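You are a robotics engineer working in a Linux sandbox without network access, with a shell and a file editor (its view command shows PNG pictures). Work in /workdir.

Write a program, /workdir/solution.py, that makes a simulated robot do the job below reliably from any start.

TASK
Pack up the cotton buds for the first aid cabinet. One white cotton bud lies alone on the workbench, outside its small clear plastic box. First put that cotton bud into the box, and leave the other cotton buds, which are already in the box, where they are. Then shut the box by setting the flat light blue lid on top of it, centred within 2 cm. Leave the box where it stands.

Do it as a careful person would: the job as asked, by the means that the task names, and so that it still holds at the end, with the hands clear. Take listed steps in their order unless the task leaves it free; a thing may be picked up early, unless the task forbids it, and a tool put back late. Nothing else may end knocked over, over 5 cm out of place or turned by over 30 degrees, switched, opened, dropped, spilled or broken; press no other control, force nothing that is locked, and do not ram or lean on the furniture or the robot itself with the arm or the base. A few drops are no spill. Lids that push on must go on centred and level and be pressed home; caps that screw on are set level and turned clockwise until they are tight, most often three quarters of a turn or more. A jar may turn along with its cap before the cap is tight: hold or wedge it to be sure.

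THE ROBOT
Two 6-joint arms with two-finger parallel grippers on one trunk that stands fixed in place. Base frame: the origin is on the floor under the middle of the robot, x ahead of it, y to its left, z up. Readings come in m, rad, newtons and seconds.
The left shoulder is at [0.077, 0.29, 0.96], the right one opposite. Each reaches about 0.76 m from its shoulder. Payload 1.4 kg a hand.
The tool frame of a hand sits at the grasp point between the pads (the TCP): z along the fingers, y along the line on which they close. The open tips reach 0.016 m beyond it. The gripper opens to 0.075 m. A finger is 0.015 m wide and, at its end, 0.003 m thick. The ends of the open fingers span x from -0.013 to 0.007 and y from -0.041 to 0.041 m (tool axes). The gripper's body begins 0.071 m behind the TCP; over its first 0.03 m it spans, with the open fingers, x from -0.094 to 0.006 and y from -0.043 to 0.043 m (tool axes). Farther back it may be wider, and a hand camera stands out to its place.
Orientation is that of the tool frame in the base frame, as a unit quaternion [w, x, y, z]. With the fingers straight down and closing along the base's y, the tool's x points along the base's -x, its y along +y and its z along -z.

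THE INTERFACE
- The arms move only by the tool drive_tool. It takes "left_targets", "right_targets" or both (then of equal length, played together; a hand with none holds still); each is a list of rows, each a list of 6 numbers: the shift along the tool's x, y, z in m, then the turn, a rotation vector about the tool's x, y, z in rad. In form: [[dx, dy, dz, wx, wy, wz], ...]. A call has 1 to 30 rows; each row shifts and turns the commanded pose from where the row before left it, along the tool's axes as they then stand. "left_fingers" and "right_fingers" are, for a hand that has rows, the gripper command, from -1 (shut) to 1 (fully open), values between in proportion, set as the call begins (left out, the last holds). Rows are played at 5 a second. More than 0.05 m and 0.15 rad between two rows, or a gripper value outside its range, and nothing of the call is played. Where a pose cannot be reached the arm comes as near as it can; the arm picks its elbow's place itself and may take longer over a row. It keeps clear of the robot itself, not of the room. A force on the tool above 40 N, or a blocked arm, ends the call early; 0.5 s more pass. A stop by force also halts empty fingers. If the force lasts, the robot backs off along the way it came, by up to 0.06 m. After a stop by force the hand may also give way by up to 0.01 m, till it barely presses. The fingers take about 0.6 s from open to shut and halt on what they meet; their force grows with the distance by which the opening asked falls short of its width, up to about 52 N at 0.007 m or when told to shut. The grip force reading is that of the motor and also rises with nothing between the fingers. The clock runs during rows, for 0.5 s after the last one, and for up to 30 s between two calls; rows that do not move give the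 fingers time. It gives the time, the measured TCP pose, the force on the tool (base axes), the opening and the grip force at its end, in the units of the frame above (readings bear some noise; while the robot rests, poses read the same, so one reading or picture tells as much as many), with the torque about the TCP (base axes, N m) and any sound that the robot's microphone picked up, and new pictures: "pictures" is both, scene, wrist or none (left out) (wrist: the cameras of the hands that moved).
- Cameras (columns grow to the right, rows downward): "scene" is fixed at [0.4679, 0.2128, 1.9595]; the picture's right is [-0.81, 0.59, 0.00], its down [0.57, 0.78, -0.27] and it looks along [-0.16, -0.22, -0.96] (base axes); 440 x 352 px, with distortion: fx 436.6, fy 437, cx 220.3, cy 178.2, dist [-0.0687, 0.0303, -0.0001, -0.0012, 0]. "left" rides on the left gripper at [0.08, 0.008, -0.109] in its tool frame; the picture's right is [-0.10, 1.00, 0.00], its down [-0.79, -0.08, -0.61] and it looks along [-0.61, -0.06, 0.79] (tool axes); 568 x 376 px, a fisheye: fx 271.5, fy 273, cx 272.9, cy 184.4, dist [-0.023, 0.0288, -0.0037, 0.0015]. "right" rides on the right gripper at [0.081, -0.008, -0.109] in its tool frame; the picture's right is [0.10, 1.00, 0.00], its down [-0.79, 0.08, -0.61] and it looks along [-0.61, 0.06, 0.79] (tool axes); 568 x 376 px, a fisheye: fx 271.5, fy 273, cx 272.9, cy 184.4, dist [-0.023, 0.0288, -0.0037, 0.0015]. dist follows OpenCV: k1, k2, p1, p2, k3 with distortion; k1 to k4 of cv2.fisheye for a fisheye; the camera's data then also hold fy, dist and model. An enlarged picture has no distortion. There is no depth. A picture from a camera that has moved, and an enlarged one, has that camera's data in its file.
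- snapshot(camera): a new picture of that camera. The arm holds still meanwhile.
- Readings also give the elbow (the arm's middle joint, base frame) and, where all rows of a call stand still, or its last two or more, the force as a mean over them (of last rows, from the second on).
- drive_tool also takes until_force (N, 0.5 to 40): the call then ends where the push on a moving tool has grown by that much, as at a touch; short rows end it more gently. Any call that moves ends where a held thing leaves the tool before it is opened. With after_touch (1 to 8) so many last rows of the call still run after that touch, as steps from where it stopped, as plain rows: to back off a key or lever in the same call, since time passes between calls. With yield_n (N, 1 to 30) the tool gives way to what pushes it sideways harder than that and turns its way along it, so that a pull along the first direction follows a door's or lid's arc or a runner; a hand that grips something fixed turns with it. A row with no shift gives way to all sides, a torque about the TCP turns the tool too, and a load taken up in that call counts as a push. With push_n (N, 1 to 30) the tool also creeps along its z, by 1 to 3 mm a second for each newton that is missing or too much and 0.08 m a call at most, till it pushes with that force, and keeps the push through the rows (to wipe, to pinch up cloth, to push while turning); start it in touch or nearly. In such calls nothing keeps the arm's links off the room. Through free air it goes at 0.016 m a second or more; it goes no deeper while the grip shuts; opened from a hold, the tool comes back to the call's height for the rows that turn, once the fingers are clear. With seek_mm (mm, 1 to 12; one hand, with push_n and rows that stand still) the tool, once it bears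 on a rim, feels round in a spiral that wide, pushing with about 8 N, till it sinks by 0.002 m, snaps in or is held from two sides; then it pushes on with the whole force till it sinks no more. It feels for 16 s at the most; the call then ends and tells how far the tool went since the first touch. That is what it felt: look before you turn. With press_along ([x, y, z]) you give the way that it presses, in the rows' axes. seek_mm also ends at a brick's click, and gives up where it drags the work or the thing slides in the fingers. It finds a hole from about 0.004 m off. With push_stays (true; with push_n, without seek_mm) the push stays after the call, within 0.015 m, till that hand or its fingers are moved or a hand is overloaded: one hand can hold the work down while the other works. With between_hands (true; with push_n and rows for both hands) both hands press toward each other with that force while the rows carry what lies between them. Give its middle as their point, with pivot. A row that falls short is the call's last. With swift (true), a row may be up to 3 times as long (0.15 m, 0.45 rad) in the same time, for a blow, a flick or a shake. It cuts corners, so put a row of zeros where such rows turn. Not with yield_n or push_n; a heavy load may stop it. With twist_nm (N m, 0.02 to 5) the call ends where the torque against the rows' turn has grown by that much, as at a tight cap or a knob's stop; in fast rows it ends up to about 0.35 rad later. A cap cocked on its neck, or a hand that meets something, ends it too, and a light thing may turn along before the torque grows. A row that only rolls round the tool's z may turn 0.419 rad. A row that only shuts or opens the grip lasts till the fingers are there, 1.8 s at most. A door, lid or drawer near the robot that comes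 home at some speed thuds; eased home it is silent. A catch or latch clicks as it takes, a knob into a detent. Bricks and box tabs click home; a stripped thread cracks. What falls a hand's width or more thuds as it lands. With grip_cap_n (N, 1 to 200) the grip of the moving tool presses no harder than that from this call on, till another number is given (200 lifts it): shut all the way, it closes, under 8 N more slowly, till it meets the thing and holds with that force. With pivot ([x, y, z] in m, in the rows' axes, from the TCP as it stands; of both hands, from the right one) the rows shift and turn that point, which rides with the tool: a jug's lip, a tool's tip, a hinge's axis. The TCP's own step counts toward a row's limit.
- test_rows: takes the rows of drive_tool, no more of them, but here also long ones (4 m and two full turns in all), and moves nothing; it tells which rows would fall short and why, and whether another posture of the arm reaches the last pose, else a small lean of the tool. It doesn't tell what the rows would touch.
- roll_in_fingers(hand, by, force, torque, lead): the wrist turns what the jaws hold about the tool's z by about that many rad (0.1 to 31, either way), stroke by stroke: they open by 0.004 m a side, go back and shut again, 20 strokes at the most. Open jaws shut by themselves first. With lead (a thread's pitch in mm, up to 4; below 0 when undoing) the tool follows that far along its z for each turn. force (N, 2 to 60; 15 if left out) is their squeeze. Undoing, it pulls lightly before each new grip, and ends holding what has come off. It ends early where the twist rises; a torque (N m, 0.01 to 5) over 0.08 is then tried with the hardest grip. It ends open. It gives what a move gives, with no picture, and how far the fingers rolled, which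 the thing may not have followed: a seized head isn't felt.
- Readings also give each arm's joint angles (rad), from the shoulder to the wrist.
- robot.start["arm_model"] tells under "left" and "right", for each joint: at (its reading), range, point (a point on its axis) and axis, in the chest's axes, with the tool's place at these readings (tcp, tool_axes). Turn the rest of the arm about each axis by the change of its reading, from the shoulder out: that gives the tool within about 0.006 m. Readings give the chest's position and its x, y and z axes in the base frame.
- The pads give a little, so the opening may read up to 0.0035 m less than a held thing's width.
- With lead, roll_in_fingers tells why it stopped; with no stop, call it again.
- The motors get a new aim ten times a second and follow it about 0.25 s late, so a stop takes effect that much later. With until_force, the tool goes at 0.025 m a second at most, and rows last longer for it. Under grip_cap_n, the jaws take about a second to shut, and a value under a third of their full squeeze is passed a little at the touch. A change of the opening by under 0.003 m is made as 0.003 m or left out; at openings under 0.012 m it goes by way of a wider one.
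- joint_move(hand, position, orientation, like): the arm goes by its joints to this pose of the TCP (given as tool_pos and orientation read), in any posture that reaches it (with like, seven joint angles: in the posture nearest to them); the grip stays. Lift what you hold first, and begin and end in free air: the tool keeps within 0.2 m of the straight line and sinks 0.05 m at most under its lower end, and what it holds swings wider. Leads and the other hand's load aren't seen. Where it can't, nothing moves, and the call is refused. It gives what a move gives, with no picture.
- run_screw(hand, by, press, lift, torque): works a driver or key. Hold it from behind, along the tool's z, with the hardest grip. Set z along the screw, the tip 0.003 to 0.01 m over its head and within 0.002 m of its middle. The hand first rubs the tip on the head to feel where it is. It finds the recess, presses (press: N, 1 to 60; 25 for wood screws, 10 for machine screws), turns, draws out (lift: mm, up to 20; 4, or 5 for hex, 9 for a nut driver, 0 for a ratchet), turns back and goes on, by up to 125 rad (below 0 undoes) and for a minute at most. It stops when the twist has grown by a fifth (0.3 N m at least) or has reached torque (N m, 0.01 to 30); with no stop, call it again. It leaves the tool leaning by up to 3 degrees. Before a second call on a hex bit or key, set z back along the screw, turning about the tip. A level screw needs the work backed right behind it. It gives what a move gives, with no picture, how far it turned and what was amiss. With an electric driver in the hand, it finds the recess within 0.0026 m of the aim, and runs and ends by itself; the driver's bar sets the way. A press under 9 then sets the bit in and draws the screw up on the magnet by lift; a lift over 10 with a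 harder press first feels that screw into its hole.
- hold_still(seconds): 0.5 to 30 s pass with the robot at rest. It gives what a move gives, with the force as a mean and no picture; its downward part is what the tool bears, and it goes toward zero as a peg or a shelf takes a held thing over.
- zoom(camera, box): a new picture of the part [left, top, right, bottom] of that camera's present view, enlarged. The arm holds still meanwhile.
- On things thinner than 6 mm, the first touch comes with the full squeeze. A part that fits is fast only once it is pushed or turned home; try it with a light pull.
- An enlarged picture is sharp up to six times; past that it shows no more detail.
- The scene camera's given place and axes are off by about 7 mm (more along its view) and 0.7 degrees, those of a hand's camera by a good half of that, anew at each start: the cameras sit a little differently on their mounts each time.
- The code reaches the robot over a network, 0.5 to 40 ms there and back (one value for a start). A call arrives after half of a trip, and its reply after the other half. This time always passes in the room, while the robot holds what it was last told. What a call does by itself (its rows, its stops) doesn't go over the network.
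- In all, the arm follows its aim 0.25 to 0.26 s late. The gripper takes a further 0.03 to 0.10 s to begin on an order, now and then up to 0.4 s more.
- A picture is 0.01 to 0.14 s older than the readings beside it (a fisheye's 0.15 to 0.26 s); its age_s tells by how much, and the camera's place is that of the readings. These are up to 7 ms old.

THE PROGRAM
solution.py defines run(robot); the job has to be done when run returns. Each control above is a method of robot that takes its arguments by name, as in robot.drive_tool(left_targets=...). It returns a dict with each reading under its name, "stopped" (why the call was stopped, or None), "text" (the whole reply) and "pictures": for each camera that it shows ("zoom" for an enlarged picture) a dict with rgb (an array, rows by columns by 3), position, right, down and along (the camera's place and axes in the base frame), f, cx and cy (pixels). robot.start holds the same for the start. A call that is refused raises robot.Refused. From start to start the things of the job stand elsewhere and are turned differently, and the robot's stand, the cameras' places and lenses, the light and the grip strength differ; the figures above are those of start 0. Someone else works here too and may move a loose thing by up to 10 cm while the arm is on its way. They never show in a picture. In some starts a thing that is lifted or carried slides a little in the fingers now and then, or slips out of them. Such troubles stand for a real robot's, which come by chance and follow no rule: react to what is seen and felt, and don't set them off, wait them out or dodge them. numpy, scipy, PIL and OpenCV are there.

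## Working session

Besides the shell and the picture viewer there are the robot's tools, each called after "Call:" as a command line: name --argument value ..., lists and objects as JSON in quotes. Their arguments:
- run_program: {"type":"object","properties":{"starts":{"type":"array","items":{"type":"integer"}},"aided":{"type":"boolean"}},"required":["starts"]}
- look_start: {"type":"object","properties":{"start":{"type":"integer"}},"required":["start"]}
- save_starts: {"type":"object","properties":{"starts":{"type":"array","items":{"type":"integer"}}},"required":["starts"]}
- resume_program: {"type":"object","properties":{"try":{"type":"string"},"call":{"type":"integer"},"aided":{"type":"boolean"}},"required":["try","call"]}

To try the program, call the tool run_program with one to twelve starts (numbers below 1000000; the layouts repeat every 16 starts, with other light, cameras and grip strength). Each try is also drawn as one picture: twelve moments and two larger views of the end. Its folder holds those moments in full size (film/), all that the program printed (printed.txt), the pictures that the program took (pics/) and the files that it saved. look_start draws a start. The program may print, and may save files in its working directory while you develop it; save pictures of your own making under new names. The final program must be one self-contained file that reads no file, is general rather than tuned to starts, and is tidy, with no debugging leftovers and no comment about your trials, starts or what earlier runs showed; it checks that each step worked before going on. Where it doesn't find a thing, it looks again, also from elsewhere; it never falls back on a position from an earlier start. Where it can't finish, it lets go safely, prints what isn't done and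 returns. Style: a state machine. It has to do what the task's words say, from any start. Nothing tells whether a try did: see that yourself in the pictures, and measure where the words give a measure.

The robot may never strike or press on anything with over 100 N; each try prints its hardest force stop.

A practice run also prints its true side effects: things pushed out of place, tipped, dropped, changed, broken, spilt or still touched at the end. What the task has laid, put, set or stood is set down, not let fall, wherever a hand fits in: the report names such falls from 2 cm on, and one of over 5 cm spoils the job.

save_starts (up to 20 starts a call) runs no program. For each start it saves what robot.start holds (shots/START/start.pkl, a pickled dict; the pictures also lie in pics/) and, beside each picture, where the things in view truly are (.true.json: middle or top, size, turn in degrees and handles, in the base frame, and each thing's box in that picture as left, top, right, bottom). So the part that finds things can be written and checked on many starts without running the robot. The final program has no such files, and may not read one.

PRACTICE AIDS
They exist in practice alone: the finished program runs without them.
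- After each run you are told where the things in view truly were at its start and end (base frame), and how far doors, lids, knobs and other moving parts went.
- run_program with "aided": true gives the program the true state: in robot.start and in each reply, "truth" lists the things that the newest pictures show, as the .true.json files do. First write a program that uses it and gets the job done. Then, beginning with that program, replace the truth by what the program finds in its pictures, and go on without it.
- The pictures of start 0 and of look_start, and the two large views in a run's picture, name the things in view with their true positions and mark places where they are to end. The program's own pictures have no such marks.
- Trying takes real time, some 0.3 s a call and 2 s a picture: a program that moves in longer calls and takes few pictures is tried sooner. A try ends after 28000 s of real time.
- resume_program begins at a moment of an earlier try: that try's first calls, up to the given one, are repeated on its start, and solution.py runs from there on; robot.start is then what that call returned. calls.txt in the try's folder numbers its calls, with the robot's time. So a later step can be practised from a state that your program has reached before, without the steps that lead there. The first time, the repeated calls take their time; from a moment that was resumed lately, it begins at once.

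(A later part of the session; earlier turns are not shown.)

Call:
run_program --starts '[1,2,3,5,6,9,10,11]' --aided true

```text
start 1: the program ran to its end; ended at 120 s after 113 calls; force stops 0; side effects: none; picture: runs/014_start1/film.png
truly, at the start (base frame, m): cotton bud middle [0.37, 0.1, 0.782], turned -60.0 degrees; cotton bud box middle [0.38, -0.12, 0.791], turned -90.0 degrees; cotton bud box lid middle [0.493, 0.019, 0.784], turned 0.0 degrees; cotton bud middle [0.359, -0.12, 0.784], turned -90.0 degrees; cotton bud middle [0.365, -0.122, 0.784], turned -90.0 degrees; cotton bud middle [0.371, -0.118, 0.784], turned -90.0 degrees; cotton bud middle [0.383, -0.121, 0.784], turned -90.0 degrees; cotton bud middle [0.389, -0.118, 0.784], turned -90.0 degrees; cotton bud middle [0.395, -0.122, 0.784], turned -90.0 degrees; cotton bud middle [0.401, -0.119, 0.784], turned -90.0 degrees; wax applicator middle [0.44, 0.17, 0.807], turned -90.0 degrees; bandage roll middle [0.49, -0.135, 0.805]; bandage roll middle [0.48, -0.06, 0.805]; wax tin middle [0.47, 0.3, 0.797], turned -90.0 degrees; lid middle [0.6, -0.08, 0.87], turned -90.0 degrees; box of gauze pads middle [0.6, 0.11, 0.832], turned -96.0 degrees
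truly, at the end (base frame, m): cotton bud middle [0.375, -0.121, 0.784], turned -91.0 degrees; cotton bud box middle [0.379, -0.121, 0.791], turned -90.0 degrees; cotton bud box lid middle [0.379, -0.122, 0.8], turned -90.0 degrees; spare shelf middle [0.38, 0.63, 0.789], turned -89.0 degrees; wax tin middle [0.47, 0.3, 0.797], turned -90.0 degrees; hinge middle [0.602, 0.526, 0.783], turned -80.0 degrees; wax applicator middle [0.44, 0.17, 0.807], turned -90.0 degrees; brass screw middle [0.608, 0.42, 0.786], turned -42.0 degrees; brass screw middle [0.607, 0.391, 0.786], turned 67.0 degrees; brass screw middle [0.601, 0.364, 0.786], turned 176.0 degrees; screw tin middle [0.62, 0.39, 0.79], turned -98.0 degrees; hinge middle [0.6, 0.616, 0.783], turned -90.0 degrees; cotton bud middle [0.358, -0.121, 0.784], turned -90.0 degrees; cotton bud middle [0.364, -0.123, 0.784], turned -90.0 degrees; cotton bud middle [0.369, -0.119, 0.784], turned -90.0 degrees; cotton bud middle [0.382, -0.122, 0.784], turned -90.0 degrees
Done: the cotton bud is in the box and the lid is on.

start 2: the program ran to its end; ended at 174 s after 168 calls; force stops 0; side effects: none; picture: runs/014_start2/film.png
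truly, at the start (base frame, m): cotton bud middle [0.42, 0.1, 0.782], turned -60.0 degrees; cotton bud box middle [0.43, -0.12, 0.791], turned -90.0 degrees; cotton bud box lid middle [0.566, 0.04, 0.784], turned 0.0 degrees; wax applicator middle [0.49, 0.17, 0.807], turned -90.0 degrees; cotton bud middle [0.409, -0.12, 0.784], turned -90.0 degrees; cotton bud middle [0.415, -0.122, 0.784], turned -90.0 degrees; cotton bud middle [0.421, -0.118, 0.784], turned -90.0 degrees; cotton bud middle [0.433, -0.121, 0.784], turned -90.0 degrees; cotton bud middle [0.439, -0.118, 0.784], turned -90.0 degrees; cotton bud middle [0.445, -0.122, 0.784], turned -90.0 degrees; cotton bud middle [0.451, -0.119, 0.784], turned -90.0 degrees; bandage roll middle [0.54, -0.135, 0.805]; bandage roll middle [0.53, -0.06, 0.805]; wax tin middle [0.52, 0.3, 0.797], turned -90.0 degrees; box of gauze pads middle [0.65, 0.11, 0.832], turned -96.0 degrees; lid middle [0.65, -0.08, 0.87], turned -90.0 degrees
truly, at the end (base frame, m): cotton bud middle [0.431, -0.124, 0.784], turned -91.0 degrees; cotton bud box middle [0.434, -0.125, 0.791], turned -90.0 degrees; cotton bud box lid middle [0.435, -0.126, 0.8], turned -90.0 degrees; spare shelf middle [0.43, 0.63, 0.789], turned -89.0 degrees; wax tin middle [0.52, 0.3, 0.797], turned -90.0 degrees; wax applicator middle [0.49, 0.17, 0.807], turned -90.0 degrees; cotton bud middle [0.413, -0.125, 0.784], turned -90.0 degrees; cotton bud middle [0.419, -0.126, 0.784], turned -90.0 degrees; cotton bud middle [0.425, -0.123, 0.784], turned -90.0 degrees; cotton bud middle [0.437, -0.125, 0.784], turned -90.0 degrees; cotton bud middle [0.449, -0.127, 0.784], turned -90.0 degrees; cotton bud middle [0.443, -0.123, 0.784], turned -90.0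 degrees; cotton bud middle [0.455, -0.124, 0.784], turned -90.0 degrees; hinge middle [0.652, 0.526, 0.783], turned -80.0 degrees
Trouble: the cotton bud is no longer where it was
Done: the cotton bud is in the box and the lid is on.

start 3: the program ran to its end; ended at 125 s after 117 calls; force stops 0; side effects: none; picture: runs/014_start3/film.png
truly, at the start (base frame, m): cotton bud middle [0.42, 0.15, 0.782], turned -60.0 degrees; cotton bud box middle [0.43, -0.07, 0.791], turned -90.0 degrees; cotton bud box lid middle [0.513, 0.067, 0.784], turned 0.0 degrees; cotton bud middle [0.409, -0.07, 0.784], turned -90.0 degrees; cotton bud middle [0.415, -0.072, 0.784], turned -90.0 degrees; cotton bud middle [0.421, -0.068, 0.784], turned -90.0 degrees; cotton bud middle [0.433, -0.071, 0.784], turned -90.0 degrees; cotton bud middle [0.439, -0.068, 0.784], turned -90.0 degrees; cotton bud middle [0.445, -0.072, 0.784], turned -90.0 degrees; cotton bud middle [0.451, -0.069, 0.784], turned -90.0 degrees; bandage roll middle [0.54, -0.085, 0.805]; bandage roll middle [0.53, -0.01, 0.805]; spare shelf middle [0.43, 0.68, 0.789], turned -89.0 degrees; wax tin middle [0.52, 0.35, 0.797], turned -90.0 degrees; lid middle [0.65, -0.03, 0.87], turned -90.0 degrees; wax applicator middle [0.49, 0.22, 0.807], turned -90.0 degrees
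truly, at the end (base frame, m): cotton bud box middle [0.428, -0.073, 0.791], turned -90.0 degrees; cotton bud box lid middle [0.428, -0.074, 0.8], turned -90.0 degrees; wax tin middle [0.52, 0.35, 0.797], turned -90.0 degrees; spare shelf middle [0.43, 0.68, 0.789], turned -89.0 degrees; wax applicator middle [0.49, 0.22, 0.807], turned -90.0 degrees
Done: the cotton bud is in the box and the lid is on.

start 5: the program ran to its end; ended at 635 s after 507 calls; force stops 0; side effects: none; picture: runs/014_start5/film.png
truly, at the start (base frame, m): cotton bud middle [0.42, 0.15, 0.782], turned -60.0 degrees; cotton bud box middle [0.43, -0.07, 0.791], turned -90.0 degrees; cotton bud box lid middle [0.455, 0.05, 0.784], turned 0.0 degrees; cotton bud middle [0.409, -0.07, 0.784], turned -90.0 degrees; cotton bud middle [0.415, -0.071, 0.784], turned -90.0 degrees; cotton bud middle [0.421, -0.068, 0.784], turned -90.0 degrees; cotton bud middle [0.433, -0.07, 0.784], turned -90.0 degrees; cotton bud middle [0.439, -0.068, 0.784], turned -90.0 degrees; cotton bud middle [0.445, -0.072, 0.784], turned -90.0 degrees; cotton bud middle [0.451, -0.069, 0.784], turned -90.0 degrees; spare shelf middle [0.43, 0.68, 0.789], turned -89.0 degrees; bandage roll middle [0.54, -0.085, 0.805]; bandage roll middle [0.53, -0.01, 0.805]; wax tin middle [0.52, 0.35, 0.797], turned -90.0 degrees; wax applicator middle [0.49, 0.22, 0.807], turned -90.0 degrees; lid middle [0.65, -0.03, 0.87], turned -90.0 degrees
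truly, at the end (base frame, m): cotton bud middle [0.427, -0.07, 0.784], turned -90.0 degrees; cotton bud box middle [0.43, -0.07, 0.791], turned -90.0 degrees; cotton bud box lid middle [0.459, 0.065, 0.784], turned -1.0 degrees; spare shelf middle [0.43, 0.68, 0.789], turned -89.0 degrees; wax tin middle [0.52, 0.35, 0.797], turned -90.0 degrees; wax applicator middle [0.49, 0.22, 0.807], turned -90.0 degrees
Trouble: the box is no longer where it was
Trouble: the box is no longer where it was
Trouble: the box is no longer where it was
Trouble: the box is no longer where it was
Trouble: the box is no longer where it was
Trouble: the box is no longer where it was
Trouble: the box is no longer where it was
Trouble: the box is no longer where it was
Trouble: the box is no longer where it was
Trouble: the box is no longer where it was
Trouble: the box is no longer where it was
Trouble: the box is no longer where it was
Not done: the lid does not shut the box.

start 6: the program ran to its end; ended at 129 s after 125 calls; force stops 0; side effects: none; picture: runs/014_start6/film.png
truly, at the start (base frame, m): cotton bud middle [0.42, 0.1, 0.782], turned -60.0 degrees; cotton bud box middle [0.43, -0.12, 0.791], turned -90.0 degrees; cotton bud box lid middle [0.537, 0.06, 0.784], turned 0.0 degrees; cotton bud middle [0.409, -0.12, 0.784], turned -90.0 degrees; cotton bud middle [0.415, -0.122, 0.784], turned -90.0 degrees; cotton bud middle [0.421, -0.118, 0.784], turned -90.0 degrees; cotton bud middle [0.433, -0.121, 0.784], turned -90.0 degrees; cotton bud middle [0.439, -0.118, 0.784], turned -90.0 degrees; cotton bud middle [0.445, -0.122, 0.784], turned -90.0 degrees; cotton bud middle [0.451, -0.119, 0.784], turned -90.0 degrees; bandage roll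 middle [0.54, -0.135, 0.805]; bandage roll middle [0.53, -0.06, 0.805]; spare shelf middle [0.43, 0.63, 0.789], turned -89.0 degrees; wax tin middle [0.52, 0.3, 0.797], turned -90.0 degrees; lid middle [0.65, -0.08, 0.87], turned -90.0 degrees; pill bottle middle [0.65, -0.08, 0.828], turned -90.0 degrees
truly, at the end (base frame, m): cotton bud middle [0.438, -0.128, 0.784], turned -90.0 degrees; cotton bud box middle [0.441, -0.129, 0.791], turned -90.0 degrees; cotton bud box lid middle [0.442, -0.13, 0.8], turned -90.0 degrees; spare shelf middle [0.43, 0.63, 0.789], turned -89.0 degrees; wax tin middle [0.52, 0.3, 0.797], turned -90.0 degrees; wax applicator middle [0.49, 0.17, 0.807], turned -90.0 degrees; cotton bud middle [0.42, -0.129, 0.784], turned -90.0 degrees; cotton bud middle [0.425, -0.13, 0.784], turned -90.0 degrees; hinge middle [0.652, 0.526, 0.783], turned -80.0 degrees; cotton bud middle [0.43, -0.127, 0.784], turned -90.0 degrees
Done: the cotton bud is in the box and the lid is on.

start 9: the program ran to its end; ended at 150 s after 144 calls; force stops 0; side effects: none; picture: runs/014_start9/film.png
truly, at the start (base frame, m): cotton bud middle [0.42, 0.1, 0.782], turned -60.0 degrees; cotton bud box middle [0.43, -0.12, 0.791], turned -90.0 degrees; cotton bud box lid middle [0.505, 0.04, 0.784], turned 0.0 degrees; cotton bud middle [0.409, -0.12, 0.784], turned -90.0 degrees; cotton bud middle [0.415, -0.122, 0.784], turned -90.0 degrees; cotton bud middle [0.421, -0.118, 0.784], turned -90.0 degrees; cotton bud middle [0.433, -0.121, 0.784], turned -90.0 degrees; cotton bud middle [0.439, -0.118, 0.784], turned -90.0 degrees; cotton bud middle [0.445, -0.122, 0.784], turned -90.0 degrees; cotton bud middle [0.451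, -0.119, 0.784], turned -90.0 degrees; wax applicator middle [0.49, 0.17, 0.807], turned -90.0 degrees; bandage roll middle [0.54, -0.135, 0.805]; bandage roll middle [0.53, -0.06, 0.805]; wax tin middle [0.52, 0.3, 0.797], turned -90.0 degrees; box of gauze pads middle [0.65, 0.11, 0.832], turned -96.0 degrees; lid middle [0.65, -0.08, 0.87], turned -90.0 degrees
truly, at the end (base frame, m): cotton bud middle [0.428, -0.122, 0.784], turned -92.0 degrees; cotton bud box middle [0.432, -0.121, 0.791], turned -90.0 degrees; cotton bud box lid middle [0.432, -0.122, 0.8], turned -90.0 degrees; spare shelf middle [0.43, 0.63, 0.789], turned -89.0 degrees; wax tin middle [0.52, 0.3, 0.797], turned -90.0 degrees; wax applicator middle [0.49, 0.17, 0.807], turned -90.0 degrees; cotton bud middle [0.411, -0.121, 0.784], turned -90.0 degrees; cotton bud middle [0.417, -0.123, 0.784], turned -90.0 degrees
Done: the cotton bud is in the box and the lid is on.

start 10: the program ran to its end; ended at 118 s after 110 calls; force stops 0; side effects: none; picture: runs/014_start10/film.png
truly, at the start (base frame, m): cotton bud middle [0.42, 0.1, 0.782], turned -60.0 degrees; cotton bud box middle [0.43, -0.12, 0.791], turned -90.0 degrees; cotton bud box lid middle [0.528, 0.046, 0.784], turned 0.0 degrees; wax applicator middle [0.49, 0.17, 0.807], turned -90.0 degrees; cotton bud middle [0.409, -0.12, 0.784], turned -90.0 degrees; cotton bud middle [0.415, -0.122, 0.784], turned -90.0 degrees; cotton bud middle [0.421, -0.118, 0.784], turned -90.0 degrees; cotton bud middle [0.433, -0.121, 0.784], turned -90.0 degrees; cotton bud middle [0.439, -0.118, 0.784], turned -90.0 degrees; cotton bud middle [0.445, -0.122, 0.784], turned -90.0 degrees; cotton bud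 middle [0.451, -0.119, 0.784], turned -90.0 degrees; wax tin middle [0.52, 0.3, 0.797], turned -90.0 degrees; bandage roll middle [0.53, -0.06, 0.805]; bandage roll middle [0.54, -0.135, 0.805]; box of gauze pads middle [0.65, 0.11, 0.832], turned -96.0 degrees; box of gauze pads middle [0.67, 0.22, 0.832], turned -82.0 degrees
truly, at the end (base frame, m): cotton bud box middle [0.434, -0.122, 0.791], turned -90.0 degrees; cotton bud box lid middle [0.435, -0.122, 0.8], turned -90.0 degrees; spare shelf middle [0.43, 0.63, 0.789], turned -89.0 degrees; wax tin middle [0.52, 0.3, 0.797], turned -90.0 degrees; wax applicator middle [0.49, 0.17, 0.807], turned -90.0 degrees; cotton bud middle [0.413, -0.122, 0.784], turned -90.0 degrees; cotton bud middle [0.425, -0.12, 0.784], turned -90.0 degrees; hinge middle [0.652, 0.526, 0.783], turned -80.0 degrees
Done: the cotton bud is in the box and the lid is on.

start 11: the program ran to its end; ended at 181 s after 178 calls; force stops 0; side effects: none; picture: runs/014_start11/film.png
truly, at the start (base frame, m): cotton bud middle [0.42, 0.1, 0.782], turned -60.0 degrees; cotton bud box middle [0.43, -0.12, 0.791], turned -90.0 degrees; cotton bud box lid middle [0.56, -0.001, 0.784], turned 0.0 degrees; cotton bud middle [0.409, -0.12, 0.784], turned -90.0 degrees; cotton bud middle [0.415, -0.122, 0.784], turned -90.0 degrees; cotton bud middle [0.421, -0.118, 0.784], turned -90.0 degrees; cotton bud middle [0.433, -0.121, 0.784], turned -90.0 degrees; cotton bud middle [0.439, -0.118, 0.784], turned -90.0 degrees; cotton bud middle [0.445, -0.122, 0.784], turned -90.0 degrees; cotton bud middle [0.451, -0.119, 0.784], turned -90.0 degrees; wax applicator middle [0.49, 0.17, 0.807], turned -90.0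 degrees; bandage roll middle [0.54, -0.135, 0.805]; bandage roll middle [0.53, -0.06, 0.805]; wax tin middle [0.52, 0.3, 0.797], turned -90.0 degrees; box of gauze pads middle [0.65, 0.11, 0.832], turned -96.0 degrees; lid middle [0.65, -0.08, 0.87], turned -90.0 degrees
truly, at the end (base frame, m): cotton bud box middle [0.433, -0.122, 0.791], turned -91.0 degrees; cotton bud box lid middle [0.433, -0.123, 0.8], turned -91.0 degrees; spare shelf middle [0.43, 0.63, 0.789], turned -89.0 degrees; wax tin middle [0.52, 0.3, 0.797], turned -90.0 degrees; wax applicator middle [0.49, 0.17, 0.807], turned -90.0 degrees; cotton bud middle [0.412, -0.122, 0.784], turned -91.0 degrees
Trouble: the cotton bud is no longer where it was
Trouble: the left arm stopped short: out of reach
Trouble: the left arm stopped short: out of reach
Trouble: the left arm stopped short: stopped in row 7 (left hand): the held thing left the tool; the commanded pose is now the measured one
Done: the cotton bud is in the box and the lid is on.
```

```bash
cd /workdir; python dev/sum.py 014
```

```text
014_start10 110 117s S pb lb S pl c h sh r S end | look>=0.69 lidmin 0.87 box [0.89, 0.84]
     rim True [ 0.2 -0.94 -0. ] [ 405.24 -112.95 89.8 ] | grip left yaw -60 -> -90 lean 25 slide 0 | rim True [ 0.4 -0.94 -0. ] [ 405.23 -112.92 89.81] | grip left yaw -0 -> -90 lean 35 slide 0
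     draws ['[ 0. 0. 29.]', '[ 1. 0. 21.]']
014_start1 113 120s S pb lb S pl c h sh r S end | look>=0.62 lidmin 0.87 box [0.75, 0.63]
     rim False [0. 0. 0.] [ 375.17 -120.67 90.23] | grip left yaw -60 -> -90 lean 25 slide 0 | rim False [0. 0. 0.] [ 375.16 -120.39 90.19] | grip left yaw 0 -> -90 lean 35 slide -8
     draws ['[ 0. 0. 28.]', '[ 0. -1. 20.]']
014_start3 117 125s S pb lb S pl c h sh r S end | look>=0.52 lidmin 0.77 box [0.87, 0.72]
     rim True [-0.4 -0.03 -0. ] [417.73 -68.45 89.9 ] | grip left yaw -60 -> -90 lean 20 slide 0 | rim True [-0.2 -0.03 -0. ] [417.71 -68.39 89.9 ] | grip left yaw -0 -> -90 lean 30 slide -8
     draws ['[ 0. 0. 30.]', '[ 0. -1. 20.]']
014_start9 144 150s S LA pb lb S LA pl c h sh r S end | look>=0.52 lidmin 0.77 box [0.85, 0.77]
     rim True [ 0. -0.05 -0. ] [ 420.2 -101.88 89.35] | grip left yaw -60 -> -91 lean 30 slide 0 | rim True [-0. 0.16 -0. ] [420.89 -99.8 89.41] | grip left yaw -1 -> -91 lean 35 slide 0
     draws ['[ 0. 0. 29.]', '[ 0. 0. 31.]', '[ 1. -1. 21.]']
014_start6 125 129s S pb lb S pl c h sh r S end | look>=0.64 lidmin 0.80 box [0.86, 0.71]
     rim False [ 0. 0. -0.] [ 428.76 -127.73 89.67] | grip left yaw -60 -> -90 lean 30 slide 0 | rim False [0. 0. 0.] [ 428.75 -127.61 89.67] | grip left yaw -0 -> -90 lean 35 slide 0
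     draws ['[-1. 2. 30.]', '[ 0. 0. 25.]', '[ 1. 0. 24.]', '[-2. 1. 27.]', '[ 1. 0. 20.]']
014_start2 168 174s S LA pb REC S LA pb lb S LA pl c h sh r S end | look>=0.56 lidmin 0.77 box [0.89, 0.79]
     rim True [-1.42 2.94 0.34] [ 431.53 -114.21 90.53] | grip left yaw -60 -> -89 lean 30 slide 0 | rim True [-1.4 2.75 -0. ] [ 431.52 -114.18 90.19] | grip left yaw -59 -> -90 lean 30 slide 0 | rim True [-1.6 2.94 -0. ] [ 431.49 -114.12 90.14] | grip left yaw 0 -> -90 lean 35 slide 0
     [30 28s] TROUBLE the cotton bud is no longer where it was
     draws ['[-2. 0. 29.]', '[-1. 0. 29.]', '[-1. 0. 25.]', '[ 1. -1. 20.]']
014_start11 178 181s S pb REC S pb lb S pl REC S REC S pl c REC S pl c h sh r S end | look>=0.65 lidmin 0.27 box [0.86, 0.75]
     rim True [ 0.2 -0.05 -0. ] [ 425.04 -110.79 89.35] | grip left yaw -61 -> -91 lean 25 slide 0 | rim True [ 0.2 -0.05 -0. ] [ 425.03 -110.84 89.35] | grip left yaw -62 -> -91 lean 30 slide 0 | rim True [ 0.4 -0.06 -0. ] [ 425.04 -110.81 89.31] | grip left yaw -1 -> -91 lean 35 slide 24 | rim True [ 0.4 -0.06 -0.34] [ 425.04 -110.78 88.98] | grip left yaw -1 -> -91 lean 35 slide 24 | rim True [ 0.4 -0.05 -0. ] [ 425.02 -110.83 89.33] | grip left yaw -24 -> -91 lean 35 slide 0
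     [23 17s] TROUBLE the cotton bud is no longer where it was
     [80 75s] STOPPED None
     [80 75s] TROUBLE the left arm stopped short: out of reach
     [81 76s] STOPPED None
     [81 76s] TROUBLE the left arm stopped short: out of reach
     [114 115s] STOPPED stopped in row 7 (left hand): the held thing left the tool; the commanded pose is now the measured one
     [114 115s] TROUBLE the left arm stopped short: stopped in row 7 (left hand): the held thing left the tool; the commanded pose is now the measured one
     draws ['[ 0. 1. 30.]', '[ 0. 0. 22.]']
014_start5 507 635s S pb lb S pl c h REC S pl c h REC S pl c h REC S pl c h REC S pl c h REC S pl c h REC S pl c h REC S pl c h REC S pl c h REC S pl c h REC S pl c h REC S pl c h give_up end | look>=0.68 lidmin 0.63 box [0.79, 0.47, 0.48, 0.44, 0.42, 0.43, 0.4, 0.5, 0.44, 0.54, 0.53, 0.47, 0.43]
     rim True [ 0.4 -0.05 -0. ] [413.33 -71.09 89.74] | grip left yaw -60 -> -90 lean 20 slide 0 | rim True [ 0.2 -0.05 -0.34] [413.33 -71.16 89.39] | grip right yaw -0 -> 89 lean 25 slide 0 | rim True [ 0.2 -0.06 -0. ] [413.33 -71.17 89.74] | grip right yaw -0 -> 90 lean 30 slide 0 | rim True [ 0.2 -0.05 -0.34] [413.33 -71.17 89.4 ] | grip right yaw -0 -> 89 lean 30 slide 0 | rim True [ 0.2 -0.05 -0.34] [413.32 -71.15 89.41] | grip right yaw -0 -> 89 lean 30 slide 0 | rim True [ 0.2 -0.06 -0. ] [413.33 -71.18 89.74] | grip right yaw -0 -> 90 lean 30 slide 0 | rim True [ 0.2 -0.06 -0. ] [413.33 -71.11 89.73] | grip right yaw -1 -> 90 lean 30 slide 0 | rim True [ 0.2 -0.06 -0.34] [413.33 -71.14 89.41] | grip right yaw -1 -> 89 lean 30 slide 0 | rim True [ 0.2 -0.06 -0.34] [413.34 -71.16 89.4 ] | grip right yaw -1 -> 89 lean 30 slide 0 | rim True [ 0.2 -0.06 -0.34] [413.34 -71.12 89.4 ] | grip right yaw -1 -> 89 lean 30 slide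 0 | rim True [ 0.2 -0.06 -0.34] [413.33 -71.14 89.4 ] | grip right yaw -1 -> 89 lean 30 slide 0 | rim True [ 0.2 -0.05 -0.34] [413.33 -71.14 89.39] | grip right yaw -1 -> 89 lean 30 slide 0 | rim True [ 0.2 -0.06 -0.34] [413.34 -71.15 89.41] | grip right yaw -1 -> 89 lean 30 slide 0
     [82 89s] TROUBLE the box is no longer where it was
     [120 138s] TROUBLE the box is no longer where it was
     [159 188s] TROUBLE the box is no longer where it was
     [197 236s] TROUBLE the box is no longer where it was
     [234 282s] TROUBLE the box is no longer where it was
     [271 328s] TROUBLE the box is no longer where it was
     [309 377s] TROUBLE the box is no longer where it was
     [346 424s] TROUBLE the box is no longer where it was
     [383 470s] TROUBLE the box is no longer where it was
     [420 517s] TROUBLE the box is no longer where it was
     [460 568s] TROUBLE the box is no longer where it was
     [498 616s] TROUBLE the box is no longer where it was
```

```bash
cd /workdir && ls parts dev runs | head -120 && wc -l parts/* && cat parts/70_job*
```

```text
dev:
box.pkl
buds.pkl
build.sh
cr.py
ed.py
gl.py
load.py
mont.py
old.py
old_lidfit.py
pb2.py
probe_base.py
probe_creep.py
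probe_lid.py
rim.py
sum.py
t1.py
t10.py
t11.pkl
t11.py
t12.py
t13.py
t14.py
t15.py
t16.py
t17.py
t2.py
t3.py
t4.py
t5.py
t6.py
t7.py
t8.py
t9.py
t_lid.py
tail_dev.py
tail_log.py
views.py

parts:
00_head.py
05_things.py
10_geometry.py
20_map.py
30_find.py
40_clutter.py
45_survey.py
50_arm.py
60_plan.py
70_job.py

runs:
002_start0
003_start12
003_start13
003_start27
003_start4
003_start7
003_start8
004_start6
006_start3
007_start0
008_start0
009_start0
010_start0
011_start0
012_start0
012_start5
013_start0
013_start4
013_start7
013_start8
014_start1
014_start10
014_start11
014_start2
014_start3
014_start5
014_start6
014_start9
    8 parts/00_head.py
   11 parts/05_things.py
  146 parts/10_geometry.py
  150 parts/20_map.py
  245 parts/30_find.py
   55 parts/40_clutter.py
   65 parts/45_survey.py
  214 parts/50_arm.py
   71 parts/60_plan.py
  350 parts/70_job.py
 1315 total
# ---------------------------------------------------------------- the job

PARK = {"left": (0.27, 0.47, 1.0), "right": (0.27, -0.47, 1.0)}
LOOKOUTS = ((0.42, -0.08), (0.42, 0.14), (0.56, 0.03), (0.42, 0.34), (0.56, 0.24), (0.42, -0.28))
SEATED = BOX[2] + LID[2] - LID_SKIRT    # how high the top of the shut lid is
MOST_TROUBLES = 12
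RISE = 0.009                            # how much higher than its hooked corner the lid's next corners are held


class Job:
    """A state machine: each state is a method that returns the next one."""

    def __init__(self, robot):
        self.robot = robot
        self.arms = [Arm(robot, side) for side in PARK]
        self.parked = set()
        self.seen = self.clutter = None
        self.box = None           # where the box was last seen
        self.bud_count = None     # how many buds there are in all
        self.bud_in = False
        self.shut_at = None       # where the lid was seen seated
        self.arm = None           # the arm at work
        self.origin = None        # where it took what it holds
        self.width = 0.0          # how wide that thing is
        self.held = None          # that thing, in the frame of the tips
        self.goal = None          # where that thing is to go
        self.corner = None        # the corner of the lid that goes onto the box first

    def run(self):
        state, troubles = self.survey, 0
        while state is not None:
            try:
                state = state()
            except (Trouble, self.robot.Refused) as trouble:
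                print("Trouble:", trouble)
                troubles += 1
                state = self.recover if troubles < MOST_TROUBLES else self.give_up if troubles == MOST_TROUBLES else self.report

    # ---- states

    def survey(self):
        self.park()
        self.seen = Survey(self.robot, self.seen and self.seen.height)
        if self.missing():
            return self.look_around
        return self.decide

    def look_around(self):
        """Looks for what the scene camera does not show with a hand camera, from one place after another."""
        seen = self.seen
        hints = [thing[:2, 3] for thing in (seen.box, self.box) if thing is not None]
        for spot in hints[:1] + list(LOOKOUTS):
            arm = self.look_at(spot)
            if arm is None:
                continue
            view = arm.picture() if seen.bench is None else arm.look(seen.bench, sure=False)
            if seen.lid is None:
                seen.seek_lid(view, arm.close_up)
            if seen.height is not None and seen.bench is None:
                return self.survey
            if seen.bench is not None:
                seen.seek_buds(view, spot, 0.16, arm.close_up)
            if not self.missing():
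                break
        return self.decide

    def decide(self):
        seen = self.seen
        if seen.lid is None:
            raise Trouble("the lid is not to be seen")
        if not self.covered():
            if seen.box is None:
                raise Trouble("the box is not to be seen")
            self.box = seen.box
        self.clutter = Clutter(seen.bench, self.box, seen.lid)
        if self.covered():
            stayed = self.shut_at is not None and np.linalg.norm((seen.lid - self.shut_at)[:2, 3]) < 0.005
            return self.report if stayed else self.pick_lid
        self.shut_at = None
        if seen.loose:
            self.bud_in, self.bud_count = False, len(seen.buds)
            return self.pick_bud
        if self.bud_count is None or not (self.bud_in or len(seen.boxed) >= self.bud_count):
            raise Trouble("the lone cotton bud is not to be seen")
        self.bud_in = True
        return self.pick_lid

    def pick_bud(self):
        seen = self.seen
        bud = min(seen.loose, key=lambda bud: np.linalg.norm(bud[:2, 3] - self.box[:2, 3]))
        place = raised(free_place(self.box, seen.boxed), 0.005)
        arm, bud, self.goal, grip = choose_grip(self.arms, self.clutter, bud, place, BUD[2] / 2 - TOUCH, (0,), 0.024)
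        bud = self.bud_near(self.approach(arm, bud @ grip), bud)
        arm.move(raised(bud @ grip, 0.025), pace=0.015, opening=0.024)
        bud = self.bud_near(arm.look(seen.bench), bud)
        arm.settle(raised(bud @ grip, 0.012), 0.002, 0.003)
        for push in (0.003, 0.005, 0.007):
            arm.glide(raised(bud @ grip, -push), free=False)
            view = arm.look(seen.bench)
            if arm.pose[2, 3] < (bud @ grip)[2, 3] + 0.0005:
                break
        bud, match = fit_white(view, bud, *BUD_HALF, 4, 2)
        if match < 0.7 or abs(apply(np.linalg.inv(arm.pose), bud[:3, 3])[1]) > 0.008:
            raise Trouble("the cotton bud is not between the fingers")
        self.origin, self.width = raised(arm.pose, 0.003), 0.0
        along = apply(np.linalg.inv(bud), arm.pose[:3, 3])[0]
        arm.grip(0, grip_cap_n=20)
        self.held = np.linalg.inv(pose(position=(along, 0, 0)) @ grip)
        arm.glide(self.at_height(arm.pose, CARRY))
        self.check_bud(arm.look(seen.bench))
        return self.lay_bud

    def lay_bud(self):
        arm, seen = self.arm, self.seen
        load = apply(self.held, np.linspace((-BUD[0] / 2, 0, 0), (BUD[0] / 2, 0, 0), 12))
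        arm.move(*choose_way(arm, self.clutter, self.at_height(self.hand_for(self.goal), CARRY), load), pace=0.02)
        self.check_box(arm.look(seen.bench))
        for _ in range(5):
            arm.settle(self.at_height(self.hand_for(self.goal), BOX[2] + 0.007), 0.001, 0.002)
            self.check_bud(arm.look(seen.bench), sure=False)
            if arm.is_at(self.at_height(self.hand_for(self.goal), BOX[2] + 0.007), 0.0015, 0.003):
                break
        arm.settle(raised(self.hand_for(self.goal), 0.007), 0.0012, 0.003)
        self.check_bud(arm.look(seen.bench), sure=False)
        arm.settle(self.hand_for(self.goal), 0.0015, 0.002)
        self.check_bud(arm.look(seen.bench))
        bud = arm.pose @ self.held
        if not in_box(bud, self.box) or bud[2, 3] > self.goal[2, 3] + 0.006:
            raise Trouble("the cotton bud does not go down into the box")
        arm.grip(0.015)
        self.origin = None
        self.bud_in = True
        return self.survey

    def pick_lid(self):
        seen = self.seen
        seat = raised(self.box, SEATED)
        slides = np.arange(-0.032, 0.033, 0.008)
        arm, lid, self.goal, grip = choose_grip(self.arms, self.clutter, seen.lid, seat, LID[2] - 0.002, slides, FULL_OPENING)
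        lid = self.lid_near(self.approach(arm, lid @ grip), lid, 0.005, (12, 6, 3))
        if self.is_seated(lid):
            self.shut_at = lid
            return self.survey
        arm.move(raised(lid @ grip, 0.025), pace=0.015)
        lid = self.lid_near(arm.look(seen.bench), lid, 0.005, (8, 4, 3))
        arm.settle(raised(lid @ grip, 0.012), 0.0015, 0.003)
        for _ in range(3):
            arm.glide(raised(lid @ grip, -0.001), free=False)
            if arm.pose[2, 3] < (lid @ grip)[2, 3] + 0.001:
                break
        self.origin, self.width = arm.pose, LID[1]
        arm.grip(0, grip_cap_n=25)
        self.held = np.linalg.inv(arm.pose) @ lid
        self.held[1, 3] = 0
        self.check_lid(arm.look(seen.bench))
        arm.glide(self.at_height(arm.pose, CARRY))
        self.check_lid(arm.look(seen.bench))
        return self.carry_lid

    def carry_lid(self):
        arm = self.arm
        load = apply(self.held, level_grid((0, 0, -LID[2]), np.array(LID[:2]) / 2, 0.01).reshape(-1, 3))
        arm.move(*choose_way(arm, self.clutter, self.at_height(self.hand_for(self.goal), CARRY), load), pace=0.02)
        return self.hook_lid

    def hook_lid(self):
        """Tips the lid and lowers the skirt of one corner outside the box."""
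        arm, bench = self.arm, self.seen.bench
        view = arm.look(bench)
        self.check_lid(view)
        self.check_box(view, apply(arm.pose @ self.held, LID_BLOCK))

        def hand(corner, depth):
            return self.hand_for(hooked(self.goal, corner, 0.0025, depth, RISE))

        self.corner = max(((-1, -1), (-1, 1)), key=lambda corner: arm.chain.slack([arm.aim(hand(corner, 0))]))
        for depth, sideways, upwards in ((-0.005, 0.0015, 0.0025), (0.0035, 0.002, 0.0015)):
            for _ in range(4):
                arm.settle(hand(self.corner, depth), sideways, upwards)
                self.check_lid(arm.look(bench))
                if arm.is_at(hand(self.corner, depth), sideways + 0.0005, upwards + 0.0005):
                    break
        return self.shut_lid

    def shut_lid(self):
        """Draws the hooked corner snug and lowers the rest. The light box gives way, so the lid never goes back."""
        arm = self.arm
        farthest = np.full(2, -0.0008)

        def draw(depth, rise):
            arm.glide(self.hand_for(hooked(self.goal, self.corner, farthest - 0.0009, depth, rise)), free=False)
            self.check_lid(arm.look(self.seen.bench))
            lid, low = np.linalg.inv(self.goal) @ arm.pose @ self.held, low_corner(self.corner)
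            outside = (apply(lid, low) - low)[:2] * self.corner
            np.minimum(farthest, outside, out=farthest)
            return np.all(outside < farthest + 0.0006), apply(lid, LID_CORNERS)[:, 2].max()

        for _ in range(2):
            any(draw(0.004, RISE)[0] for _ in range(3))
            if any(draw(depth, 0)[1] < 0.0035 for depth in (0.006, 0.008)):
                return self.release_lid
        raise Trouble("the lid does not go down over the box")

    def release_lid(self):
        arm = self.arm
        lid = arm.pose @ self.held
        arm.grip(FULL_OPENING)
        self.origin = None
        arm.move(raised(arm.pose, 0.03), pace=0.01)
        lid = self.lid_near(arm.look(self.seen.bench), lid, 0.005, (12, 6, 3))
        if not self.is_seated(lid):
            raise Trouble("the lid does not sit right on the box")
        self.shut_at = lid
        return self.survey

    def recover(self):
        self.put_back()
        return self.survey

    def give_up(self):
        self.put_back()
        self.park()
        return self.report

    def report(self):
        if not self.bud_in:
            print("Not done: the lone cotton bud is not in the box.")
        if self.shut_at is None:
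            print("Not done: the lid does not shut the box.")
        if self.bud_in and self.shut_at is not None:
            print("Done: the cotton bud is in the box and the lid is on.")

    # ---- what the states share

    def covered(self):
        """Whether the lid lies on the box."""
        lid = self.seen.lid
        return (self.box is not None and lid is not None and lid[2, 3] > self.seen.height + BOX[2] - 0.004
                and np.linalg.norm(lid[:2, 3] - self.box[:2, 3]) < 0.04)

    def missing(self):
        seen = self.seen
        if seen.lid is None or self.covered():
            return seen.lid is None
        if self.bud_count is not None and len(seen.buds) >= self.bud_count:
            return seen.box is None
        return not seen.loose or seen.row < BOX[1] - 0.017

    def is_seated(self, lid):
        return abs(lid[2, 3] - self.seen.height - SEATED) < 0.0015 and tilt_of(lid) < 0.03

    def hand_for(self, place):
        """Where the hand has to be for the held thing to be at that place."""
        return place @ np.linalg.inv(self.held)

    def at_height(self, hand, height):
        return raised(hand, self.seen.height + height - hand[2, 3])

    def park(self, but=None):
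        for arm in self.arms:
            if arm is but or arm.side in self.parked:
                continue
            goal = nudged(pose(hand_rotation(0, 0.3), PARK[arm.side]), arm.offset)
            if self.clutter is not None and arm.pose[2, 3] < self.seen.height + TALLEST:
                self.withdraw(arm)
                arm.move(*choose_way(arm, self.clutter, goal), pace=0.04)
            else:
                arm.move(goal, pace=0.04)
            arm.rest_at(goal)
            self.parked.add(arm.side)

    def withdraw(self, arm):
        clear = self.at_height(arm.pose, max(arm.pose[2, 3] - self.seen.height, CARRY + 0.01))
        for back in (0.025, 0.05, 0.08):
            away = self.at_height(stood_off(clear, back), max(clear[2, 3] - self.seen.height, 0.09))
            if arm.chain.slack([arm.aim(away)]) > 0.15:
                break
        arm.move(clear, away, pace=0.015)

    def put_back(self):
        """Sets down what the arm may hold where it took it."""
        origin, self.origin = self.origin, None
        if origin is None:
            return
        arm = self.arm
        if abs(arm.opening - self.width) < 0.01:
            arm.move(self.at_height(arm.pose, CARRY), pace=0.01)
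            arm.move(*choose_way(arm, self.clutter, self.at_height(origin, CARRY)), pace=0.02)
            arm.look(self.seen.bench, sure=False)
            arm.glide(origin, free=False)
        arm.grip(arm.opening + 0.016)

    def look_at(self, spot):
        """Brings a hand camera over that spot, high above all things. Returns its arm, or None if none reaches."""
        height = 0.8 if self.seen.height is None else self.seen.height
        for arm, lean in itertools.product(sorted(self.arms, key=lambda arm: -spot[1] * PARK[arm.side][1]), (20, 30)):
            way = unit(np.subtract(spot, arm.chain.points[0, :2]))
            hand = pose(hand_rotation(np.arctan2(way[1], way[0]), np.radians(lean)), (*(spot - 0.06 * way), height + TALLEST + 0.02))
            if arm.chain.slack(straight(arm.reading, arm.aim(hand), 0.05, 0.3)) > 0.2:
                self.park(but=arm)
                self.parked.discard(arm.side)
                arm.move(hand, pace=0.04, opening=FULL_OPENING)
                return arm
        return None

    def approach(self, arm, pick):
        """Brings the open hand to where it sees the thing, and returns that view."""
        self.park(but=arm)
        self.parked.discard(arm.side)
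        self.arm = arm
        arm.move(*choose_way(arm, self.clutter, stood_off(pick)), pace=0.04, opening=FULL_OPENING)
        for lower in (0.01, 0.02, 0.03):
            if arm.mount is not None or arm.find_tips():
                break
            arm.look(self.seen.bench)
            arm.move(raised(stood_off(pick), -lower))
        return arm.look(self.seen.bench)

    def bud_near(self, view, bud):
        bud, match = fit_bud(view, bud, 8, 4)
        if match < 0.75:
            raise Trouble("the cotton bud is no longer where it was")
        return bud

    def lid_near(self, view, lid, spread, reaches):
        lid, sides = fit_lid(view, lid, (spread,) * 3 + (10 * spread,) * 3, reaches)
        if np.sort(sides)[1] < 0.3 or sides.mean() < 0.45:
            raise Trouble("the lid is not where it should be")
        return lid

    def check_bud(self, view, sure=True):
        """Sees how the bud sits in the fingers. In front of other buds it need not show."""
        bud, match = fit_white(view, self.arm.pose @ self.held, *BUD_HALF, 10, 1)
        if match > 0.8:
            self.held = np.linalg.inv(self.arm.pose) @ bud
        elif self.arm.opening < 0.0005 or (sure and match < 0.6):
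            raise Trouble("the cotton bud is not in the fingers as it should be")

    def check_lid(self, view):
        if abs(self.arm.opening - LID[1]) > 0.005:
            raise Trouble("the lid is not in the fingers")
        self.held = np.linalg.inv(self.arm.pose) @ self.lid_near(view, self.arm.pose @ self.held, 0.005, (16, 6, 3))

    def check_box(self, view, cover=None):
        if not box_stands(view, self.box, self.seen.boxed, cover):
            raise Trouble("the box is no longer where it was")


def run(robot):
    Job(robot).run()
```

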